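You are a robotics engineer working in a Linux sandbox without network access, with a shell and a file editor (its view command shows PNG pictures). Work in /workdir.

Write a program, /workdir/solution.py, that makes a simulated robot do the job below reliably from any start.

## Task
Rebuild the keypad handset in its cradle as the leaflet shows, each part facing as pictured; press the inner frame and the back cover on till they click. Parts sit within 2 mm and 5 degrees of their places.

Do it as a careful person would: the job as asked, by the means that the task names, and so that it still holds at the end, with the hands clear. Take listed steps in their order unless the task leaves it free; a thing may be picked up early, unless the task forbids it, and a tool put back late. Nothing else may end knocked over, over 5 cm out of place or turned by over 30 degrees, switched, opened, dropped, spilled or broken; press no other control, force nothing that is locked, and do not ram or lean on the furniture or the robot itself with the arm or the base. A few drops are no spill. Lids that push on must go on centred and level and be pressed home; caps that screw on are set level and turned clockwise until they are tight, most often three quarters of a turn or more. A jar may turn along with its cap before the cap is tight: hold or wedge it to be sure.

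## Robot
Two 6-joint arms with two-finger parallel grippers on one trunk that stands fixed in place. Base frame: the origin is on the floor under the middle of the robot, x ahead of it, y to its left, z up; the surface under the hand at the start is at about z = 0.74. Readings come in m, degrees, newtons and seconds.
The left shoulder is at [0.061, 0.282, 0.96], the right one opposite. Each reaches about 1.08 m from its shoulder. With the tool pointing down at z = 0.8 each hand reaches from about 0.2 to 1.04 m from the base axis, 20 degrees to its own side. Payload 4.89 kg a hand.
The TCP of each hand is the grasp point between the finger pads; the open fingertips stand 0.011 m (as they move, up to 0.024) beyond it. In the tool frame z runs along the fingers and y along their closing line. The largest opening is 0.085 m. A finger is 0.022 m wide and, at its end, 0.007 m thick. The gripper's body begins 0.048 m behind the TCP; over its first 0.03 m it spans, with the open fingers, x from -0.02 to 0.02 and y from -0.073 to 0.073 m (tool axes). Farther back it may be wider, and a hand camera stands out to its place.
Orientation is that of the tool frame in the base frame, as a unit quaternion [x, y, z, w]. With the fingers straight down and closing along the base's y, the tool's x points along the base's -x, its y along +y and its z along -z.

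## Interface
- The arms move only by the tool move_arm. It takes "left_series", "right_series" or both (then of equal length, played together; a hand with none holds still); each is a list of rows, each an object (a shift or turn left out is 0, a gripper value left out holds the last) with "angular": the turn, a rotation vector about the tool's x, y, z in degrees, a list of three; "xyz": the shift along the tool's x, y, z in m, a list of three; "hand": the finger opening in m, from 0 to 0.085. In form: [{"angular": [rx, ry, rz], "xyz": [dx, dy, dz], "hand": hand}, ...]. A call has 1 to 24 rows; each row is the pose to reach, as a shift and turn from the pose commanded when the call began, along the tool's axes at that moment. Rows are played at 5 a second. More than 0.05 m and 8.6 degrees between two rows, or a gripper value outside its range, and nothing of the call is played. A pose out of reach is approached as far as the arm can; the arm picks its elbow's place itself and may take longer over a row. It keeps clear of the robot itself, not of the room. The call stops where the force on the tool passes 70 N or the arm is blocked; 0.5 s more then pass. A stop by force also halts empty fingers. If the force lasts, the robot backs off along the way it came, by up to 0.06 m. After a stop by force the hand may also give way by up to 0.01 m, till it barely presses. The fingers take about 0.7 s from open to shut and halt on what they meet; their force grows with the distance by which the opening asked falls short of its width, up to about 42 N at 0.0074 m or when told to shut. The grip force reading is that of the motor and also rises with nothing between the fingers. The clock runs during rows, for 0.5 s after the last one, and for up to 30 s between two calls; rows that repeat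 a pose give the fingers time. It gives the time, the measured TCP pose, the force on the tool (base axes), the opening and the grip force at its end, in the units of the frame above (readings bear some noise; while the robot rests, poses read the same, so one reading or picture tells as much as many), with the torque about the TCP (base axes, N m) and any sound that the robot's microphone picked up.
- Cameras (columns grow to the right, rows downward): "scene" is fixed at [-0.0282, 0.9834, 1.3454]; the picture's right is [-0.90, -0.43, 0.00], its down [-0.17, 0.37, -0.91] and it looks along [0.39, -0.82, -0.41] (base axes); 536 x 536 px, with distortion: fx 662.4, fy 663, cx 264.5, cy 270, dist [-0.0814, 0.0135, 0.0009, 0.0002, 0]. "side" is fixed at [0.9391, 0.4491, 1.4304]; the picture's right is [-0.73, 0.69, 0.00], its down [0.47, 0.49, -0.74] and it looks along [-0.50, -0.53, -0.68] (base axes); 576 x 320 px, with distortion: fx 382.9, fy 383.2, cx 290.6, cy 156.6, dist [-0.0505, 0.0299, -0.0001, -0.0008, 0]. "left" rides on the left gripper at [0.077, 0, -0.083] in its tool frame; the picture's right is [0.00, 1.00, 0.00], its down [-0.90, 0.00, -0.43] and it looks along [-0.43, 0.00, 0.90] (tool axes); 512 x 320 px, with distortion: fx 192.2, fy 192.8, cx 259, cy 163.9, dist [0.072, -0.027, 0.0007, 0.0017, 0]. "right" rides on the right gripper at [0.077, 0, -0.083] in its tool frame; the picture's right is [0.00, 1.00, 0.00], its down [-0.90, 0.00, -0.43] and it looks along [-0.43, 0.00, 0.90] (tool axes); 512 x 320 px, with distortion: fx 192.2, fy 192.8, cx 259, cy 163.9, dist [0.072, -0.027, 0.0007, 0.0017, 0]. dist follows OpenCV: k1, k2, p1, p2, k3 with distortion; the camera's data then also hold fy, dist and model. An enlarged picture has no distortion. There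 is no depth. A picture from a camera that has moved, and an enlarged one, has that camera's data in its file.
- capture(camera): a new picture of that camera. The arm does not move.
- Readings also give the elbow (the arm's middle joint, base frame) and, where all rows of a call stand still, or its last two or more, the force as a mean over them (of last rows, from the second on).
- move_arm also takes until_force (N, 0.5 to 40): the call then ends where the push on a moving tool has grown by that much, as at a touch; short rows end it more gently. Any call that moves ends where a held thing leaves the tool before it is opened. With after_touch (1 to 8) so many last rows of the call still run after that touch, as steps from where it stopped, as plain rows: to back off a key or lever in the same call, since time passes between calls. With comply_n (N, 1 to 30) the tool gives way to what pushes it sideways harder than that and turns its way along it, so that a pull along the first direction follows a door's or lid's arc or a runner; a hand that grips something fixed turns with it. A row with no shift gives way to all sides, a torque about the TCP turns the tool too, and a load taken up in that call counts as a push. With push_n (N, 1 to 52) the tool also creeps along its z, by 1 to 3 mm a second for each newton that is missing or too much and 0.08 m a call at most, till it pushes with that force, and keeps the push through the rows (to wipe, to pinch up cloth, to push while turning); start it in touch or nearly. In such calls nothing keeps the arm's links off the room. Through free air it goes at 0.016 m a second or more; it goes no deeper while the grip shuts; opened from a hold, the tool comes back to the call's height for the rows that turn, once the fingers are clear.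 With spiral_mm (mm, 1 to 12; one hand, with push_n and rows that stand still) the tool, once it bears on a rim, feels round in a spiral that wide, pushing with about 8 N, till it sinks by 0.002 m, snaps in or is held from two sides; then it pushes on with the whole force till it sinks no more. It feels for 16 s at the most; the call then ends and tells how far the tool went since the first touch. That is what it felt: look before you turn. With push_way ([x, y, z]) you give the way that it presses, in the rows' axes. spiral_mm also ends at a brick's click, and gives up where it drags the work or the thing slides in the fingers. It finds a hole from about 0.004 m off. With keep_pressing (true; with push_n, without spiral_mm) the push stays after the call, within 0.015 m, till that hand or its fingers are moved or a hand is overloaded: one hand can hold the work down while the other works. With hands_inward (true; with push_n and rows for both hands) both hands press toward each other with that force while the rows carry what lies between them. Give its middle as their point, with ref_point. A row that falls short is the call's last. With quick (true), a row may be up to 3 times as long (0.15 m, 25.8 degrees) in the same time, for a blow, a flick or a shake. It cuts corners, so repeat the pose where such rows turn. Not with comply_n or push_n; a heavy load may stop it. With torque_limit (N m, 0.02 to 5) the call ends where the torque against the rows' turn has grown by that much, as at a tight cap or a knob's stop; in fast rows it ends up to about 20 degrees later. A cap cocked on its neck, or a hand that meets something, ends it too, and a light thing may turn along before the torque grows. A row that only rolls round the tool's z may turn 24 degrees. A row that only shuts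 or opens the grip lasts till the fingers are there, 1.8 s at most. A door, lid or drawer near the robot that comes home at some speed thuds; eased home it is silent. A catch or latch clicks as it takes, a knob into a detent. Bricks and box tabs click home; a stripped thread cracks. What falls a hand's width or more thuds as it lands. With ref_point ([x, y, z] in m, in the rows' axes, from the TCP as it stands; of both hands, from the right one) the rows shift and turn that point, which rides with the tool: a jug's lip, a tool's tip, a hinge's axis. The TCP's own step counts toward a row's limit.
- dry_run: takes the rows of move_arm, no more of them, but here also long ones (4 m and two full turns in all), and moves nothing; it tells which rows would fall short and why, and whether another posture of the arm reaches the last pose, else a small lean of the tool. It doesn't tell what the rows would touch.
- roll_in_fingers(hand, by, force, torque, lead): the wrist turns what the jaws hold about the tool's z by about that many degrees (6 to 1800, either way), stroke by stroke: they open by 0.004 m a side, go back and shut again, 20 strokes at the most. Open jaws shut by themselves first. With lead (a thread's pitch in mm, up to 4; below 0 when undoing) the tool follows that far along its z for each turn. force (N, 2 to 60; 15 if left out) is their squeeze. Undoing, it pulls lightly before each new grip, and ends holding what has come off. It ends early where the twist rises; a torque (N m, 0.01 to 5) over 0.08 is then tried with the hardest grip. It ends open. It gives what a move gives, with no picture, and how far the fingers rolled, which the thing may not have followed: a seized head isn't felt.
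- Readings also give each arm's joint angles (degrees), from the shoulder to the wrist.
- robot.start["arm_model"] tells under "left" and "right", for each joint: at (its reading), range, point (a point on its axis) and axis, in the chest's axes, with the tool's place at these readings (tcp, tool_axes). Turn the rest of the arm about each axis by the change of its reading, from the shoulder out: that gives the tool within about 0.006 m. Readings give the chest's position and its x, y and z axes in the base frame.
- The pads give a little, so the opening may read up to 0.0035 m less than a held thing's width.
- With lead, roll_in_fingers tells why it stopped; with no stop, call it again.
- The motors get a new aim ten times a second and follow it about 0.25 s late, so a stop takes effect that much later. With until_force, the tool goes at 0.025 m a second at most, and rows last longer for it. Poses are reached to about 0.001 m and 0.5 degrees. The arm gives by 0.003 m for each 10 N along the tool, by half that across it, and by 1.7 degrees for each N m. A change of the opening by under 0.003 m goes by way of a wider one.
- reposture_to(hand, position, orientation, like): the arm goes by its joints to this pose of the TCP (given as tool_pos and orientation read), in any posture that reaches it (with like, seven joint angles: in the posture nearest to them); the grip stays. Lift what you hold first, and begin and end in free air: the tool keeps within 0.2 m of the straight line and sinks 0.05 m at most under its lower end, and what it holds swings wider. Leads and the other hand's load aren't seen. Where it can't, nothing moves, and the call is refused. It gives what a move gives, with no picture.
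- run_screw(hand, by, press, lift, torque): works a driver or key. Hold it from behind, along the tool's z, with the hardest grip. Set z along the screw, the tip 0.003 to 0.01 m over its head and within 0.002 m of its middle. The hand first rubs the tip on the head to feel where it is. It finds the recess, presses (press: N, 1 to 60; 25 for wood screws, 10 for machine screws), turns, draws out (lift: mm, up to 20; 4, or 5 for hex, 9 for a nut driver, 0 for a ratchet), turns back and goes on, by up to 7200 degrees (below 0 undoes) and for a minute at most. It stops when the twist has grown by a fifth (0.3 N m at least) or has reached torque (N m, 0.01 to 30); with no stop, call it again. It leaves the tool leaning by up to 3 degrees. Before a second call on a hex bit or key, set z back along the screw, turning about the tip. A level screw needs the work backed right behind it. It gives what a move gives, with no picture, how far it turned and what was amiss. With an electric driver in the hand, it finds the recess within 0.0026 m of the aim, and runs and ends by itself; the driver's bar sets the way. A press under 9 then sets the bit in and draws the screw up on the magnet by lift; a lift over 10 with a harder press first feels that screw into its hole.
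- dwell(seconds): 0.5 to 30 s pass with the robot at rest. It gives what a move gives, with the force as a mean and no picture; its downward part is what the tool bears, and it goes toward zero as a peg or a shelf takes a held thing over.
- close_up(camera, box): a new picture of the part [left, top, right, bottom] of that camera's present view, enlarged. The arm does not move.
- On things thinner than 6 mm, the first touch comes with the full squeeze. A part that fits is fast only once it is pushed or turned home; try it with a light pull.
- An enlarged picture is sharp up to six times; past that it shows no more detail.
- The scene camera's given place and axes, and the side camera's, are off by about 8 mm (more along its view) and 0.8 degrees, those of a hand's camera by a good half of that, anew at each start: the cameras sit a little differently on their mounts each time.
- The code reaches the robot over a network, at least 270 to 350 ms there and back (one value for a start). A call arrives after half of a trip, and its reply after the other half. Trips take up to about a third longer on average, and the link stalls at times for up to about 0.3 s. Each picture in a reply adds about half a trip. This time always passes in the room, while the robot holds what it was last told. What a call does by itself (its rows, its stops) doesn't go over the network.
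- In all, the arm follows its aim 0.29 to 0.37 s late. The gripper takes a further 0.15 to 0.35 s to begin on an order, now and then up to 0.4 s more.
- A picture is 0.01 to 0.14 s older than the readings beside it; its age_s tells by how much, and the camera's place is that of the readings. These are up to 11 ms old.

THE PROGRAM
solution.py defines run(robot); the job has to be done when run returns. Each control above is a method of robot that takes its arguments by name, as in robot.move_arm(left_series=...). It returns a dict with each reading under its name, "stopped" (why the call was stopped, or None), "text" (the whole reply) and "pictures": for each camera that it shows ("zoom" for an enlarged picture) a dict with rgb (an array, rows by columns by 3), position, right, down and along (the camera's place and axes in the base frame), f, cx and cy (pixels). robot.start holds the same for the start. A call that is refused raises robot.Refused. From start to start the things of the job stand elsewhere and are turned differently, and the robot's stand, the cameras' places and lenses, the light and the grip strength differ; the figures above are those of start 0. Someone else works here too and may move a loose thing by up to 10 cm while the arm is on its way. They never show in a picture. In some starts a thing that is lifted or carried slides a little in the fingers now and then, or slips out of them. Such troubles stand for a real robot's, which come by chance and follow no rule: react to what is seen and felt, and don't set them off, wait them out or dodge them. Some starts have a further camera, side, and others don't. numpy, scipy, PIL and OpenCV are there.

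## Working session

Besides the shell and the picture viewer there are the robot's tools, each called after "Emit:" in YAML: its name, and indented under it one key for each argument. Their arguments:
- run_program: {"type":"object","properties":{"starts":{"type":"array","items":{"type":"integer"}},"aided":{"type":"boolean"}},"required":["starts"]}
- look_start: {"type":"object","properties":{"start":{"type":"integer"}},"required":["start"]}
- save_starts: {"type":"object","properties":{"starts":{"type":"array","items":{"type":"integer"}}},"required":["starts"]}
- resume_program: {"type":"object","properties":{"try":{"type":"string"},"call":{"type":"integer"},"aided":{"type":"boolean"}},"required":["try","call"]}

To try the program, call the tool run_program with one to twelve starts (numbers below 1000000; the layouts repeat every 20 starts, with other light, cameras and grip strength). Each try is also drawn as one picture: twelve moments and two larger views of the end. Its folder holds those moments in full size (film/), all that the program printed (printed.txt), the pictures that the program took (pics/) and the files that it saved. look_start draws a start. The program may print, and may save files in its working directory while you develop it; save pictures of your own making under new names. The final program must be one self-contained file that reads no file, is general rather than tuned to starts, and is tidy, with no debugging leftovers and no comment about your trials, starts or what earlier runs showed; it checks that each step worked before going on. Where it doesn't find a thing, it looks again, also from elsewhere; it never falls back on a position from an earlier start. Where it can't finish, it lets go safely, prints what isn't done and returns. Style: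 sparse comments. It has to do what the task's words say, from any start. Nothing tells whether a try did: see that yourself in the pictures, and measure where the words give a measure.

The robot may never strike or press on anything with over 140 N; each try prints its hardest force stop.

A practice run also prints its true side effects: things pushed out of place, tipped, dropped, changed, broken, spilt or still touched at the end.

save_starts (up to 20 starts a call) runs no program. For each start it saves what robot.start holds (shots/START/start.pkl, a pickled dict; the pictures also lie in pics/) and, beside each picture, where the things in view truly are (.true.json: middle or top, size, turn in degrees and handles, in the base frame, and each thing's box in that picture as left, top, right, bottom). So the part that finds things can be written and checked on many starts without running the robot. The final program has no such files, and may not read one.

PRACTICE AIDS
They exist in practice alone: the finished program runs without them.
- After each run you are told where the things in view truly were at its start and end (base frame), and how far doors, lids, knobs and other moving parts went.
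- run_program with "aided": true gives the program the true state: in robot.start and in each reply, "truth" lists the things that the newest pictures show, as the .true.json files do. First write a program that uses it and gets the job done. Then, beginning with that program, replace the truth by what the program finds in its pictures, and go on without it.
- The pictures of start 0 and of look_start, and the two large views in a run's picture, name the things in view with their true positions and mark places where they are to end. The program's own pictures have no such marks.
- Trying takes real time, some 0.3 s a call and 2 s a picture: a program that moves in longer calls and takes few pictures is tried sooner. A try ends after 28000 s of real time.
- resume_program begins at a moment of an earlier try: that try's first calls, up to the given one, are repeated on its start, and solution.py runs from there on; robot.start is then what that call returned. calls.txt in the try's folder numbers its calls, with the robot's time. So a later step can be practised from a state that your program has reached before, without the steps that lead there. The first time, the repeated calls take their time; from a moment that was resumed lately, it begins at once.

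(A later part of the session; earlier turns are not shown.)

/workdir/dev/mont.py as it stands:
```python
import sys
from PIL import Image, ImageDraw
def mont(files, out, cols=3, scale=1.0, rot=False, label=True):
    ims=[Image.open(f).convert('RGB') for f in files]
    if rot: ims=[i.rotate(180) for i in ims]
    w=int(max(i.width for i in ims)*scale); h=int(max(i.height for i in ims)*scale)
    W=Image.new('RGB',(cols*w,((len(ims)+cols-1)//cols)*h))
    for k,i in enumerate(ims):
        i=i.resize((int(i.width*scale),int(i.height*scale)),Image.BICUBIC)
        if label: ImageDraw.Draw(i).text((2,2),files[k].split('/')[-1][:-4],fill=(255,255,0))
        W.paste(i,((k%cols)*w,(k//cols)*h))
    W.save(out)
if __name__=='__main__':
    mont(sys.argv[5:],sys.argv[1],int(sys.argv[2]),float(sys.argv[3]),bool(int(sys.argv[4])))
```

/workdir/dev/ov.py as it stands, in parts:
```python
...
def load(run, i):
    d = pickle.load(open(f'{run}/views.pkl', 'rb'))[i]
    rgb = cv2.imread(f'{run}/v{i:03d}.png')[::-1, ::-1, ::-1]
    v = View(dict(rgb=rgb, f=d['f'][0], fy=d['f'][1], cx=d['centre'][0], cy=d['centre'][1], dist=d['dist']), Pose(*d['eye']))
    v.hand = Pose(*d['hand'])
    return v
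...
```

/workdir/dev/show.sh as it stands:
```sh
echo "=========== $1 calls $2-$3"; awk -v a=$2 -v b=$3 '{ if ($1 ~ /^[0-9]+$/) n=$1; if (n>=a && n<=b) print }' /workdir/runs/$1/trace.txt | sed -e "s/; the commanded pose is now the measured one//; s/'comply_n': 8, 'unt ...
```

```bash
cd /workdir && python3 dev/digest.py 033 | cut -c1-600
```

```text
== 033_start40
   main bo@44: SLIP@56(tra0.25) - - look LIES(513,230,756.2,t21) g39/2N/d1.0 g42/11N/d1.7 SETBACK - - look LIES(514,296,755.0,t0) g44/8N/d5.5 aside(0.5,-0.1 s0.89) RES(-0.3,-0.3,t0,y0) FEEL-0.20
   inner f@155: SLIP@167(tra0.51) RES(0.7,-45.5,t27,y0) RES(0.7,-45.6,t27,y0) look LIES(513,4,758.3,t26) met met met DRAG@205 - RES(0.7,-46.2,t26,y0) look LIES(513,4,758.2,t26) met met met DRAG@245 RES(0.8,-49.0,t24,y0) RES(1.1,-49.2,t24,y0) look LIES(513,1,757.3,t24) met met met DRAG@285 RES(0.8,-49.3,t24,y0) RES(1.0,-49.4,t24,y0) look LIES(513,1,757.5,t24) met met met DRAG@325 RES(1.0,-50.1,t23,y0) RES(1.1,-50.2,t23,y0) look LIES(513,-0,757.0,t23) met met met DRAG@365 RES(0.9,-51.2,t22,y0) **GAVEUP** MISS@382[the handset was not fo] - - MISS@400[the handset was not fo] - - MISS@418[the hands
   back co@600: SLIP@614(tra0.65) - - look LIES(539,-93,751.0,t9) g50/12N/d10.7 aside(0.8,1.1 s0.15) RES(-0.1,-0.1,t0,y-0) FEEL-0.10 RES(-0.5,-0.4,t0,y-0)
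== 033_start41
   main bo@45: SLIP@58(tra0.43) - - look LIES(414,193,752.0,t10) met met met DRAG@99 - - look LIES(415,196,752.2,t11) g43/10N/d1.2 SETBACK - - look LIES(413,294,755.0,t0) g44/12N/d5.4 aside(-0.1,-0.2 s0.78) RES(0.8,-0.5,t0,y0) FEEL-0.05
   inner f@185: SLIP@197(tra0.59) RES(1.4,-44.8,t27,y-0) - look LIES(415,4,758.5,t27) met met met DRAG@236 RES(2.0,-46.8,t25,y0) - look LIES(415,3,757.8,t25) met met met DRAG@278 RES(1.6,-47.8,t24,y-0) - look LIES(415,2,757.6,t24) met met met DRAG@320 RES(1.7,-48.7,t24,y-0) RES(1.5,-48.4,t24,y0) look LIES(415,1,757.2,t24) met met met DRAG@361 RES(1.7,-49.1,t24,y0) RES(1.6,-49.2,t24,y-0) look LIES(415,-0,757.6,t23) met met met DRAG@402 RES(1.9,-51.0,t22,y0) **GAVEUP** MISS@419[the handset was not fo] - - MISS@437[the handset was not fo] - - MISS@455[the handset was not fo] - - MISS@473[the hand
   battery@517: SLIP@529(tra0.27) - - look LIES(365,-73,752.1,t14) g34/12N/d2.4 SETBACK - - look LIES(343,-120,755.0,t0) g34/12N/d5.2 RES(-0.3,0.3,t0,y-0) HIGH-2.45 SHIFT RES(-0.3,-0.5,t0,y-0) HIGH-2.55 SHIFT RES(-0.4,0.2,t0,y-1) HIGH-2.65 SHIFT RES(-0.3,-0.6,t0,y-0) HIGH-2.55 SHIFT RES(-0.8,-0.4,t0,y-0) HIGH-2.45 SHIFT RES(-1.0,-0.7,t0,y-0) g34/12N/d5.2 RES(-0.3,1.0,t0,y0) HIGH-2.65 SHIFT RES(-0.5,-2.4,t1,y-0) SHIFT RES(-0.4,-0.5,t0,y-0) HIGH-2.85 SHIFT RES(-0.6,-0.5,t0,y-0) HIGH-2.55 SHIFT RES(-0.5,-0.6,t0,y-0) HIGH-2.65 SHIFT RES(-1.7,-0.9,t0,y-0) g34/12N/d5.4 RES(0.4,-0.4,t0,y-0) HIGH-2.55
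   back co@1101: SLIP@1115(tra0.45) - - look LIES(417,-118,748.0,t0) g50/12N/d11.1 aside(0.2,-0.4 s0.11) RES(-0.4,-0.1,t0,y0) FEEL0.25 RES(-0.0,0.8,t0,y0)
== 033_start42
   main bo@45: SLIP@60(tra0.62) - - look LIES(413,44,757.8,t0) g44/8N/d5.5 aside(-0.3,0.2 s1.00) RES(0.1,-0.3,t0,y0) FEEL-0.05
   inner f@110: SLIP@122(tra0.42) RES(0.4,-55.5,t12,y-0) RES(0.2,-55.4,t12,y-0) look LIES(413,-106,758.7,t12) g45/7N/d3.3 MISS@146[it slipped out of the ] RES(0.1,-53.4,t21,y-0) RES(0.1,-53.4,t21,y-0) look LIES(413,-103,756.6,t21) met met met DRAG@185 RES(0.2,-53.6,t21,y-0) RES(-0.0,-53.7,t21,y-0) look LIES(413,-104,756.2,t21) met met met DRAG@226 RES(0.1,-53.8,t21,y-0) RES(0.1,-54.0,t21,y-0) look LIES(413,-104,756.0,t20) met met met DRAG@267 RES(0.2,-53.9,t21,y-0) RES(0.3,-53.9,t21,y-0) look LIES(413,-104,756.1,t20) met met met DRAG@308 RES(0.3,-54.0,t21,y-0) **GAVEUP** MISS@325[the handset w
   battery@423: SLIP@436(tra0.83) RES(-10.4,-29.2,t8,y0) RES(-10.6,-29.0,t7,y0) g34/8N/d5.3 RES(0.2,-0.1,t0,y-0) HIGH-2.65 SHIFT RES(1.2,2.4,t1,y-0) SHIFT RES(-0.7,-0.7,t0,y-0) HIGH-2.65 SHIFT RES(-1.6,0.7,t1,y-0) HIGH-2.85 SHIFT RES(-1.8,1.9,t1,y0) SHIFT RES(0.8,-0.7,t1,y-0) g34/8N/d5.0 RES(-0.3,-0.2,t0,y0) HIGH-2.85 SHIFT RES(-0.1,-0.1,t0,y0) HIGH-2.55 SHIFT RES(-0.6,0.1,t0,y-0) HIGH-2.65 SHIFT RES(0.6,-0.5,t1,y-1) HIGH-2.75 SHIFT RES(-0.2,0.8,t0,y-0) HIGH-2.75 SHIFT RES(0.1,-0.5,t1,y-0) g34/11N/d5.4 RES(0.1,0.1,t1,y0) HIGH-2.45 SHIFT RES(0.2,-0.0,t1,y-0) HIGH-2.65 SHIFT RES(0.2,1.0,t1,y0) H
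   back co@1047: MISS@1058[it slipped out of the ] - - look LIES(343,-333,748.1,t0) g50/8N/d10.6 SLIP@1083(tra0.64) - - look LIES(398,-177,753.3,t9) g50/11N/d10.8 aside(-0.5,0.2 s0.11) RES(0.1,0.4,t1,y-1) FEEL0.15 RES(0.8,0.5,t1,y-0)
== 033_start43
   main bo@44: SLIP@57(tra0.53) - - look LIES(411,172,755.2,t19) g42/6N/d0.9 MISS@79[it slipped out of the ] - - look LIES(411,175,754.4,t16) g42/10N/d1.1 SETBACK - - look LIES(412,296,755.0,t0) g44/15N/d5.5 aside(-0.3,-0.3 s0.86) RES(0.2,-0.0,t0,y-0) FEEL0.05
   inner f@159: SLIP@171(tra0.36) - - look LIES(412,-13,752.2,t10) met met met DRAG@211 - - look look LIES(352,-16,752.5,t5) met met met g46/17N/d2.2 MISS@264[it slipped out of the ] - - look LIES(350,-17,753.0,t4) met met met g46/17N/d2.5 SETBACK - - look LIES(412,-45,755.0,t0) g46/16N/d5.1 aside(0.3,-0.1 s0.80) RES(0.4,0.1,t0,y-0) FEEL-0.10
   SIM car@361: SLIP@373(tra0.88) - - look look look look look look look look MISS@453[it was not found] - - look look look look look look look look MISS@528[it was not found] - - look look look look look look look look MISS@605[it was not found] - - look look look look look look look look MISS@676[it was not found] - - look look look look look look look look MISS@749[it was not found] - **GAVEUP**
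   battery@759: SLIP@771(tra0.44) - - look LIES(374,-45,753.1,t11) g34/17N/d5.4 RES(-0.1,0.3,t0,y-0) FEEL0.15
   back co@821: SLIP@834(tra0.46) - - look LIES(427,-130,748.0,t0) g50/16N/d10.4 aside(-0.1,0.5 s0.55) SLID(0.1,-4.5,-0.0) SLID(0.1,-4.4,0.0) RES(0.0,-0.7,t1,y-0) FEEL1.15 RES(0.6,-0.0,t0,y0)
== 033_start44
   main bo@45: SLIP@57(tra0.31) - - look LIES(463,234,752.0,t11) g43/7N/d1.1 SETBACK - - look LIES(463,294,755.0,t0) g44/10N/d6.0 aside(-0.0,0.3 s0.80) RES(0.4,-0.2,t1,y0) FEEL0.05
   inner f@139: SLIP@151(tra0.21) - - look LIES(462,-25,753.9,t16) met met met DRAG@190 - - look LIES(463,-39,755.0,t0) g46/14N/d4.7 aside(0.0,-0.1 s0.91) RES(-0.2,-0.1,t0,y-0) FEEL0.10
   SIM car@244: SLIP@256(tra0.26) - - look LIES(472,-77,748.0,t0) g25/6N/d0.5 SETBACK - - look LIES(478,-120,755.0,t0) g15/12N/d5.4 RES(-0.2,0.0,t0,y0) FEEL-0.00
   battery@332: SLIP@344(tra0.77) - - look LIES(451,6,757.9,t36) g53/11N/d7.7 SETBACK - - look LIES(393,-119,755.0,t0) g34/14N/d5.5 MISS@396[it slipped out of the ] RES(-6.4,-20.9,t9,y0) RES(-6.3,-20.7,t9,y0) g34/15N/d5.1 RES(0.4,-0.2,t0,y-0) FEEL-0.05
   back co@438: SLIP@452(tra0.80) - - look LIES(484,-149,751.6,t10) g50/15N/d10.2 aside(0.2,0.0 s0.32) RES(0.3,-0.2,t1,y0) FEEL1.15 RES(0.6,0.6,t1,y-0)
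== 033_start45
   main bo@45: SLIP@57(tra0.50) - - look LIES(460,76,754.3,t16) met met g42/6N/d1.5 MISS@86[it slipped out of the ] - - look LIES(440,82,753.6,t14) met met met DRAG@126 - - look LIES(440,83,753.4,t11) met met met DRAG@169 - - look LIES(441,86,752.4,t11) met met met DRAG@213 - - look LIES(443,88,752.1,t11) met g44/12N/d1.4 SETBACK - **GAVEUP** MISS@264[the handset was not fo] - -
   inner f@274: SLIP@288(tra0.52) - - look LIES(492,-142,754.9,t0) g46/10N/d4.4 aside(3.6,-2.8 s0.15) RES(0.4,0.1,t0,y-0) FEEL-0.10
   SIM car@339: SLIP@351(tra0.51) - - look LIES(469,-133,747.9,t0) met met met g15/4N/d0.4 SETBACK - - look LIES(478,-219,754.9,t0) g15/9N/d5.1 RES(0.1,-0.1,t1,y-0) FEEL0.30
   battery@466: SLIP@479(tra0.31) - - look LIES(415,-167,752.0,t9) g34/10N/d5.6 RES(-0.1,0.0,t0,y-0) FEEL0.25
   back co@534: SLIP@547(tra0.30) - - look LIES(537,-248,747.9,t0) g50/10N/d10.6 aside(-0.1,0.3 s0.29) RES(-0.1,-0.0,t0,y-0) FEEL1.05 RES(0.6,0.3,t0,y-0)
== 033_start46
   main bo@46: SLIP@58(tra0.74) - - look LIES(612,114,754.3,t17) met met met DRAG@97 - - look LIES(613,132,756.5,t9) g44/8N/d4.4 SETBACK - - look LIES(613,295,755.0,t0) g44/7N/d4.9 MISS@146[it slipped out of the ] - - look LIES(612,295,755.0,t0) g44/8N/d5.3 aside(-0.0,0.0 s0.58) RES(0.1,-0.0,t0,y-0) FEEL-0.05
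   inner f@195: SLIP@207(tra0.27) - - look LIES(613,-20,753.5,t13) met met met DRAG@245 - - look LIES(613,-34,755.0,t0) g46/8N/d4.8 aside(-0.1,-0.0 s0.78) RES(-0.1,-0.1,t0,y0) FEEL0.00
   SIM car@300: SLIP@312(tra0.83) - - look LIES(612,18,763.3,t10) met g25/6N/d2.4 SETBACK - - look LIES(628,-121,755.0,t0) g15/10N/d5.6 RES(-0.2,-0.1,t1,y-0) FEEL0.10
   battery@393: SLIP@405(tra0.44) - - look LIES(576,-46,754.0,t12) g34/10N/d5.4 RES(0.4,-0.0,t0,y0) FEEL0.15
   back co@456: SLIP@469(tra0.23) - - look LIES(626,-206,748.0,t0) g50/10N/d10.6 aside(-0.1,0.4 s0.60) RES(0.1,0.2,t2,y0) FEEL0.35 RES(0.7,0.1,t1,y0)
== 033_start47
   main bo@45: SLIP@57(tra0.88) RES(-0.6,49.9,t24,y-0) - look LIES(413,100,756.5,t24) met met met DRAG@96 - - look LIES(413,100,756.1,t23) met met met DRAG@137 - - look LIES(413,100,756.3,t23) met met met DRAG@179 - - look LIES(413,101,756.5,t23) met met met DRAG@222 - - look LIES(413,101,756.3,t23) met met met DRAG@264 - **GAVEUP** MISS@283[the handset was not fo] - -
   inner f@293: SLIP@306(tra0.65) - - look LIES(447,-42,754.1,t6) g46/11N/d4.7 aside(3.5,-2.6 s0.13) RES(0.2,0.3,t0,y0) FEEL-0.05
   SIM car@355: SLIP@367(tra0.26) - - look LIES(422,-76,748.0,t0) g24/3N/d0.8 SETBACK - - look LIES(429,-120,755.0,t0) g15/12N/d5.2 RES(-0.1,0.1,t2,y-0) FEEL-0.05
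   battery@446: SLIP@461(tra0.82) - - look look look look look look MISS@517[the left arm did not r] - - look look look look look look MISS@590[the left arm did not r] - - look look look look look look look look MISS@698[it was not found] - - look look look look look look MISS@767[the left arm did not r] - - look look look look look look MISS@837[the left arm did not r] - **GAVEUP** MISS@854[the handset was not fo] - -
   back co@864: SLIP@878(tra0.80) - - look LIES(419,-127,748.0,t0) g50/12N/d10.9 aside(0.0,0.0 s0.00) RES(-0.1,0.4,t0,y-0) FEEL1.10 RES(0.6,0.1,t0,y0)
```

```bash
cd /workdir; grep -h "DRAG\|dragged" runs/033_start4[0-7]/log.txt | sed 's/^\[\([0-9]*\)[^]]*\]/\1/' | paste - - | cut -c1-150; grep -h "TRUE.*sim" runs/033_start43/trace.txt | head -4; grep -h "TRUE.*batt" runs/033_start47/trace.txt | head -5; grep -n "out of reach\|did not reach" runs/033_start47/log.txt | head -4 | cut -c1-250; grep -B1 -A1 "^51[5-7] " runs/033_start47/trace.txt | cut -c1-250
```

```text
205 DRAG [ 1.26 -0.49  2.94] [ 0.8 -0.7  2.1]	206 dragged [  0.46 -20.19  -6.06] [0.9 0.1 0.9]
245 DRAG [ 0.14 -0.39  2.87] [-0.2 -0.4  3.2]	246 dragged [  0.64 -20.09  -5.33] [-1.2 -0.4  1.5]
285 DRAG [-0.42  0.63  2.96] [0.1 0.4 2. ]	286 dragged [  0.38 -19.37  -5.14] [-0.2  0.   3. ]
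325 DRAG [0.34 1.2  2.75] [-0.9  0.5  2.4]	326 dragged [  0.54 -19.1   -5.15] [-0.9  0.4  0.9]
365 DRAG [-0.18  0.19  3.12] [-1.  -0.3  2.5]	366 dragged [  0.12 -19.41  -4.78] [-0.9  0.1  2.7]
99 DRAG [-0.55 -0.18  0.16] [ 0.5 -0.7  3.1]	100 dragged [-0.65 19.72  3.06] [ 0.2 -2.3  3.4]
236 DRAG [-0.05 -0.61  2.92] [ 0.  -0.3  1.6]	237 dragged [ -0.05 -20.31  -6.08] [0.7 0.5 0.7]
278 DRAG [1.34 0.26 3.03] [-0.5 -0.2  2.9]	279 dragged [  1.14 -19.34  -5.17] [1.1 0.2 2.1]
320 DRAG [ 0.78 -0.8   2.71] [-0.5  0.9  2.5]	321 dragged [  0.88 -20.8   -5.69] [-0.3  0.1  0.9]
361 DRAG [ 0.62 -1.19  2.54] [-0.2 -0.1  2.4]	362 dragged [  0.82 -20.89  -5.66] [-1.2  0.2  1.5]
402 DRAG [1.1  0.01 2.52] [-0.7 -0.4  2.6]	403 dragged [  1.7  -20.09  -5.38] [-0.7  0.2  1.5]
185 DRAG [0.5  1.35 2.39] [0.6 0.4 1.5]	186 dragged [  0.9  -18.85  -4.61] [-0.4 -1.3  1.5]
226 DRAG [ 0.05 -0.94  2.52] [-0.6  0.1  2.8]	227 dragged [  0.05 -21.34  -4.68] [ 0.6 -0.8  0. ]
267 DRAG [0.18 1.36 2.77] [-0.6 -0.1  3.2]	268 dragged [  1.08 -18.84  -4.13] [ 0.3 -0.4  0.9]
308 DRAG [ 0.47 -0.03  2.73] [-0.3 -0.7  2.1]	309 dragged [  0.77 -20.13  -4.57] [0.8 0.8 2.5]
211 DRAG [0.97 0.39 2.09] [-0.5  0.8  2. ]	212 dragged [  0.97 -19.01   4.09] [-0.3  0.3  3.6]
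190 DRAG [ 0.45 -0.15  2.41] [-1.  -0.2  3.1]	191 dragged [  0.55 -19.25   2.41] [-0.4  1.3  3. ]
126 DRAG [ 0.03  0.49 -0.32] [-0.9  0.7  2.4]	127 dragged [ 0.43 20.49 -4.22] [ 0.  -1.2  0.6]
169 DRAG [-0.27  0.01  0.07] [0.1 0.2 2.3]	170 dragged [ 0.13 19.41 -3.63] [ 1.2 -1.4  1.8]
213 DRAG [-0.47  0.6   0.6 ] [-0.1  0.1  2.4]	214 dragged [-0.47 20.6  -3.1 ] [-0.2 -1.3  1.3]
97 DRAG [0.19 0.01 0.18] [ 0.  -0.3  3. ]	98 dragged [-0.51 19.31  2.68] [-0.8 -1.8  3.9]
245 DRAG [ 1.32 -0.04  1.75] [-0.3  0.   3. ]	246 dragged [  0.82 -19.54   2.85] [0.2 1.9 3.3]
96 DRAG [-0.82 -0.31  2.07] [ 0.3 -0.2  1.8]	97 dragged [ 0.18 18.99 -6.23] [-0.4 -0.1  0.9]
137 DRAG [-0.48 -0.26  2.02] [0.5 0.3 1.9]	138 dragged [-0.18 19.44 -5.78] [-0.4  0.1 -0.3]
179 DRAG [1.31 0.21 2.03] [ 0.  -0.8  2.5]	180 dragged [ 1.51 20.61 -6.47] [ 0.1 -0.2  1.4]
222 DRAG [-0.93 -0.17  1.49] [0.2 0.3 1.8]	223 dragged [-1.43 20.23 -6.71] [ 0.5 -0.2  2.4]
264 DRAG [ 0.48 -0.41  1.97] [0.7 0.  2.4]	265 dragged [ 1.08 19.69 -5.83] [-0.3  0.7 -0.3]
      TRUE orange sim card [ 428. -120.  755.] (-90.0, 0)
      TRUE orange sim card [ 428. -120.  756.] (-91.0, 0)
      TRUE orange sim card [413.  10. 755.] (-92.0, 78)
      TRUE orange sim card [413.  10. 755.] (-92.0, 77)
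      TRUE yellow battery [ 343. -120.  758.] (-90.0, 0)
      TRUE yellow battery [391.   1. 765.] (-89.0, 90)
      TRUE yellow battery [392.   1. 765.] (-89.0, 90)
232:[517 v158 960s]    >> (left hand out of reach, approached as far as the arm can: row 1 (row 1: the arm would meet the robot's body; short by 0.019 m and 0.0 degrees))
233:[517 v158 960s] MISS the left arm did not reach its pose
269:[590 v192 1111s]    >> (left hand out of reach, approached as far as the arm can: row 1 (row 1: the arm would meet the robot's body; short by 0.023 m and 0.0 degrees))
270:[590 v192 1111s] MISS the left arm did not reach its pose
514 close_up {'camera': 'left', 'box': [192, 131, 321, 211]} []
515 957.9 left 9 [210.22 -49.05  -1.4 ] [ 0.07  0.03 -0.02] 0.07 {} -> [306.  332.2 813.7] [0.5, 0.4, 0.0] 0.07 0.1 []
516 close_up {'camera': 'left', 'box': [160, 52, 350, 170]} []
517 959.5 left 4 [46.07  2.2  -0.25] [-0.17 -0.07  0.01] 0.07 {} -> [301.1 333.1 814.6] [0.0, -0.1, 0.2] 0.07 0.0 ["left hand out of reach, approached as far as the arm can: row 1 (row 1: the arm would meet the robot's body; short by 0.019 m and 0.0 
518 962.6 left 11 [-108.15 -282.79  -11.29] [-0.23 -0.11  0.  ] 0.07 {} -> [408.6  50.  826.2] [-0.9, 0.1, 0.4] 0.07 0.0 []
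```

```bash
cd /workdir && grep "DRAG\|dragged" runs/033_start43/log.txt | head -2;  grep -m3 -A3 "SIMSLIP" runs/033_start43/log.txt | tail -0; grep "\-\-\-\- SIM" runs/033_start43/log.txt | sed -n 2p | cut -c1-150;  grep "\-\-\-\- batt" runs/033_start47/log.txt | sed -n 2p | cut -c1-150; grep "LIES" runs/033_start43/log.txt | sed -n 6,8p | cut -c1-100; grep "LIES" runs/033_start45/log.txt | sed -n 2,4p | cut -c1-100
```

```text
[211 v64 429s] DRAG [0.97 0.39 2.09] [-0.5  0.8  2. ]
[212 v64 434s] dragged [  0.97 -19.01   4.09] [-0.3  0.3  3.6]
[386 v119 902s] ---- SIM card ((0.21 [414.34  15.44 754.98] -3) (0.16 [404.01  16.66 754.98] 165) (0.14 [446.53  82.26 754.98] 178))
[474 v138 867s] ---- battery ((-0.06 [423.52  51.88 755.03] 19) (-0.07 [407.78  33.52 755.03] -93) (-0.25 [405.16  67.63 755.03] 114))
[186 v61 384s] LIES <[412.03 -13.07 752.16] [-10.38  -0.37  -0.3 ]>
[242 v78 600s] LIES <[352.38 -15.59 752.47] [ -0.59  -4.72 -11.25]>
[279 v89 692s] LIES <[350.48 -16.88 752.99] [-0.3  -4.47 -9.59]>
[72 v25 149s] LIES <[459.82  75.62 754.34] [-16.45  -0.23  -1.41]>
[101 v34 202s] LIES <[440.08  81.92 753.59] [-13.64  -0.64  -3.64]>
[143 v44 276s] LIES <[440.    83.06 753.38] [-11.18  -1.44  -3.11]>grep: warning: stray \ before -
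grep: warning: stray \ before -
grep: warning: stray \ before -
grep: warning: stray \ before -
grep: warning: stray \ before -
grep: warning: stray \ before -
```

```bash
cd /workdir && sh dev/show.sh 033_start43 187 216 | cut -c1-200 | head -42; python3 -c "
import json;d=json.load(open('start0/pics/000_scene.json'));print(list(d)[:20])"; ls shots | head -3; python3 -c "
import json,glob;d=json.load(open(glob.glob('shots/*/pics/*scene.true.json')[0]))
d=d if isinstance(d,list) else d.get('things',d)
for t in d:
    if 'board' in t['name'] or 'cradle' in t['name']: print(t)"; grep -h "TRUE.*camera" runs/033_start4*/trace.txt | grep -v ", 0)"
```

```text
=========== 033_start43 calls 187-216
187 391.6 right 2 [ 6.55 -0.34  7.42] [ 0.21 11.33 -0.09] 0.0534275820002233 {} -> [406.6 -12.8 813.3] [-0.2, 0.0, -0.3] 0.0532 0.1 []
188 393.2 right 3 [-4.55 -0.13 18.17] [-0.01  0.24 -0.2 ] 0.0534275820002233 {} -> [406.7 -12.8 794. ] [-0.1, 0.3, 0.0] 0.0532 0.1 []
189 close_up {'right', 'box': [135, 118, 391, 278]} []
190 395.9 right 6 [-5.61 -0.37 22.15] [ 0.04 -0.2   0.43] None {C} -> [408.2 -12.8 783.6] [0.1, -0.8, 0.6] 0.0532 0.0 ["stopped in row 5 (right hand): the force on the tool changed by as much as was a
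191 397.3 right 2 [  2.98  -0.09 -10.61] [ 0.28 -0.33  0.41] None {} -> [406.5 -13.1 794.7] [-0.4, 0.0, 0.2] 0.0532 0.0 []
192 398.4 right 1 [  3.85  -0.05 -18.79] [0. 0. 0.] None {} -> [406.6 -12.5 815. ] [-0.4, 0.0, -0.5] 0.0532 0.2 []
193 399.6 right 1 [-34.01  -0.41  -5.77] [-0.13  0.13 -0.09] 0.0534275820002233 {} -> [442.  -13.8 813. ] [0.0, 0.4, 0.5] 0.0532 0.1 []
194 401.2 right 3 [-2.78  0.73 17.98] [-0.14 -0.1   0.02] 0.0534275820002233 {} -> [441.2 -12.4 794.9] [0.3, 0.7, -0.5] 0.0532 0.2 []
195 close_up {'right', 'box': [121, 61, 403, 237]} []
196 404.1 right 7 [-4.93 -0.48 23.67] [0. 0. 0.] None {C} -> [441.4 -12.4 783.8] [0.5, -0.6, 1.7] 0.0532 0.1 ["stopped in row 6 (right hand): the force on the tool changed by as much as was asked; the
197 405.6 right 2 [  2.51  -0.63 -10.75] [0.43 0.13 0.08] None {} -> [440.7 -12.9 794.6] [0.0, 0.5, -0.2] 0.0532 0.0 []
198 406.8 right 1 [  3.91  -0.05 -18.88] [0. 0. 0.] None {} -> [440.  -12.8 814.6] [0.0, 0.6, 0.3] 0.0532 0.1 []
199 408.2 right 2 [64.62 -0.38 13.99] [-0.13  0.01 -0.09] 0.0534275820002233 {} -> [375.2 -11.1 813.6] [0.2, 0.2, 0.2] 0.0532 0.0 []
200 409.8 right 3 [-2.55 -1.62 19.12] [-0.25  0.13 -0.11] 0.0534275820002233 {} -> [373.4 -13.2 795. ] [-0.1, 0.9, -0.1] 0.0532 0.0 []
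201 close_up {'right', 'box': [144, 162, 383, 312]} []
202 412.6 right 7 [-5.84  0.2  23.5 ] [0. 0. 0.] None {C} -> [374.3 -13.  783.8] [1.3, -2.3, 1.3] 0.0532 0.1 ["stopped in row 5 (right hand): the force on the tool changed by as much as was asked; the
203 414.0 right 2 [  2.55   0.28 -10.25] [ 0.43 -0.1   0.08] None {} -> [373.  -12.4 794.2] [-0.9, 0.9, 0.0] 0.0532 0.1 []
204 415.3 right 1 [  4.07  -0.05 -19.26] [0. 0. 0.] None {} -> [373.2 -12.2 814.6] [-0.2, 0.3, 0.2] 0.0532 0.0 []
205 417.3 right 2 [-38.14  -0.54  -7.33] [ -0.12 -11.93  -0.18] 0.0 {} -> [411.8 -12.8 813.9] [-0.3, -0.5, -1.0] 0.0 36.3 []
206 418.9 right 3 [-0.18 -0.09 21.99] [ 0.    0.11 -0.29] 0.0 {} -> [413.1 -11.9 791.4] [-1.1, -0.4, 0.2] 0.0 36.5 []
207 420.9 right 5 [0. 0. 0.] [0. 0. 0.] None {'push_n': 2, 'push_way': [0.0, 0.0, 1.0000000000000004]} -> [413.1 -12.6 787.5] [-0.2, -0.9, 0.7] 0.0 36.0 []
208 422.9 right 5 [0. 0. 0.] [0. 0. 0.] None {'push_n': 2, 'push_way': [0.0019999900000500005, 3.999980000100001e-06, 0.9999980000100004]} -> [413.  -12.6 784.6] [-0.1, 0.1, -0.1] 0.0 36.2 []
209 425.0 right 5 [0. 0. 0.] [0. 0. 0.] None {'push_n': 2, 'push_way': [0.0, 0.0, 1.0000000000000004]} -> [413.  -12.6 781.2] [0.0, 0.2, -0.4] 0.0 35.6 []
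210 426.9 right 5 [0. 0. 0.] [0. 0. 0.] None {'push_n': 2, 'push_way': [0.0, 0.0, 1.0000000000000004]} -> [413.  -12.5 779.1] [0.1, -0.9, 2.7] 0.0 36.0 []
211 428.9 right 5 [0. 0. 0.] [0. 0. 0.] None {'push_n': 2, 'push_way': [0.0019999900000500005, 3.999980000100001e-06, 0.9999980000100004]} -> [413.  -12.5 779. ] [-0.5, 0.8, 2.0] 0.0 36.1 []
212 433.9 right 20 [  0.1 -20.   -0. ] [0. 0. 0.] None {'push_n': 3, 'push_way': [0.0019999900000500005, 3.999980000100001e-06, 0.9999980000100004]} -> [413.  -31.9 781. ] [-0.3, 0.3, 3.6] 0.0 34.7 []
213 435.6 right 4 [ -0.05   0.05 -25.  ] [0. 0. 0.] None {} -> [414.  -32.9 804. ] [0.4, 0.3, -0.3] 0.0 36.7 []
214 436.9 right 1 [-0.02 -0.   -9.88] [0. 0. 0.] None {} -> [413.5 -32.9 813.8] [-0.2, 0.1, 0.2] 0.0 36.1 []
215 438.8 right 5 [  0.47  82.62 -20.77] [0.   0.11 0.23] 0.07 {} -> [412.3  51.5 834.8] [-0.6, 0.3, -1.1] 0.0702 0.1 []
216 close_up {'right', 'box': [137, 83, 387, 239]} []
      TRUE grey inner frame [412. -25. 758.] (-90.0, 12)
[189 v62 393s] before <[412.03 -13.24 752.28] [-10.41  -0.38  -0.34]> 0.98 False 45.43
[190 v62 396s] met something [ 0.56  0.32 12.45] [ 0.1 -0.8  0.6] -10.83
[195 v63 401s] before <[412.07 -13.07 752.  ] [-10.57  -0.52  -0.29]> 0.94 False 45.43
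[196 v63 404s] met something [ 0.17  0.64 13.05] [ 0.5 -0.6  1.7] -10.92
[201 v64 410s] before <[412.43 -13.2  751.96] [-10.35  -0.45  -0.3 ]> 0.92 False 45.43
[202 v64 413s] met something [-0.12 -0.05 13.02] [ 1.3 -2.3  1.3] -11.64
[211 v64 429s] DRAG [0.97 0.39 2.09] [-0.5  0.8  2. ]
[212 v64 434s] dragged [  0.97 -19.01   4.09] [-0.3  0.3  3.6]
['position', 'right', 'down', 'along', 'f', 'cx', 'cy', 'fy', 'dist', 'model', 'age_s']
0
1
10
{'name': 'green main board', 'centre': [0.413, 0.295, 0.756], 'size': [0.044, 0.109, 0.003], 'yaw': -90.0, 'tilt': 0, 'foot_top_z': [0.755, 0.758], 'box': [191, 389, 295, 426]}
      TRUE square phone camera [430. 232. 751.] (-33.0, 180)
      TRUE square phone camera [413. 232. 751.] (89.0, 180)
      TRUE square phone camera [452. 125. 753.] (-151.0, 90)
```

```bash
cd /workdir && grep -n "TRUE.*frame" runs/033_start43/trace.txt | head; sh dev/show.sh 033_start43 217 243 | grep "^\[" | cut -c1-180; python3 dev/mont.py /tmp/m.png 3 1.0 0 runs/033_start43/v069.png runs/033_start43/v070.png runs/033_start43/v071.png runs/033_start43/v076.png runs/033_start43/v077.png runs/033_start43/v078.png
```

```text
13:      TRUE grey inner frame [413. -45. 759.] (-90.0, 0)
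201:      TRUE grey inner frame [412. -12. 756.] (-90.0, 10)
244:      TRUE grey inner frame [412. -25. 758.] (-90.0, 12)
255:      TRUE grey inner frame [352. -15. 756.] (-101.0, 5)
297:      TRUE grey inner frame [350. -17. 756.] (-100.0, 4)
341:      TRUE grey inner frame [413. -45. 759.] (-90.0, 0)
362:      TRUE grey inner frame [413. -46. 759.] (-90.0, 0)
367:      TRUE grey inner frame [467. -39. 830.] (-90.0, 1)
370:      TRUE grey inner frame [413.  50. 786.] (-90.0, 1)
378:      TRUE grey inner frame [414.  50. 773.] (-90.0, 1)
[218 v66 441s] find inner frame 2 <[413.1   49.77 767.1 ] [-0.01 -0.19 -0.09]> 0.38 0.26
[218 v66 441s] find inner frame 13 <[413.1   49.77 767.1 ] [-0.01 -0.19 -0.09]> 0.38 0.26
[218 v66 441s] RESULT inner frame None
[222 v68 464s] find inner frame 2 <[413.02  49.68 766.99] [-0.06 -0.15 -0.1 ]> 0.38 0.26
[222 v68 464s] find inner frame 13 <[413.02  49.68 766.99] [-0.06 -0.15 -0.1 ]> 0.38 0.26
[222 v68 464s] RESULT inner frame None
[224 v69 487s] ---- inner frame ((0.69 [412.9  -24.93 754.98] 0) (0.41 [381.23 -26.6  754.98] 180) (0.32 [382.9    5.07 754.98] 96))
[228 v71 493s] find inner frame 4 <[392.06  12.9  716.2 ] [8.23 7.71 2.57]> 0.11 0.35
[228 v71 493s] find inner frame 26 <[395.76   7.65 745.96] [ 3.47 18.02 -6.92]> 0.12 0.34
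[232 v73 527s] find inner frame 4 <[370.74 -12.45 717.15] [  2.35   7.83 -12.47]> 0.12 0.51
[232 v73 527s] find inner frame 26 <[366.56 -17.77 750.49] [13.23 28.88 -6.6 ]> 0.21 0.51
[236 v75 561s] find inner frame 4 <[345.8  -15.49 763.72] [  4.47  15.08 -95.37]> 0.15 0.27
[236 v75 561s] find inner frame 26 <[349.09 -17.87 752.21] [ -18.5    -6.87 -100.88]> 0.29 0.31
[238 v76 593s] ---- inner frame ((0.62 [352.18 -17.56 754.98] -8) (0.34 [363.85  12.44 754.98] 64) (0.32 [395.52   5.78 754.98] -4))
[242 v78 600s] find inner frame 4 <[352.38 -15.59 752.47] [ -0.59  -4.72 -11.25]> 0.91 0.66
[242 v78 600s] LIES <[352.38 -15.59 752.47] [ -0.59  -4.72 -11.25]>
```

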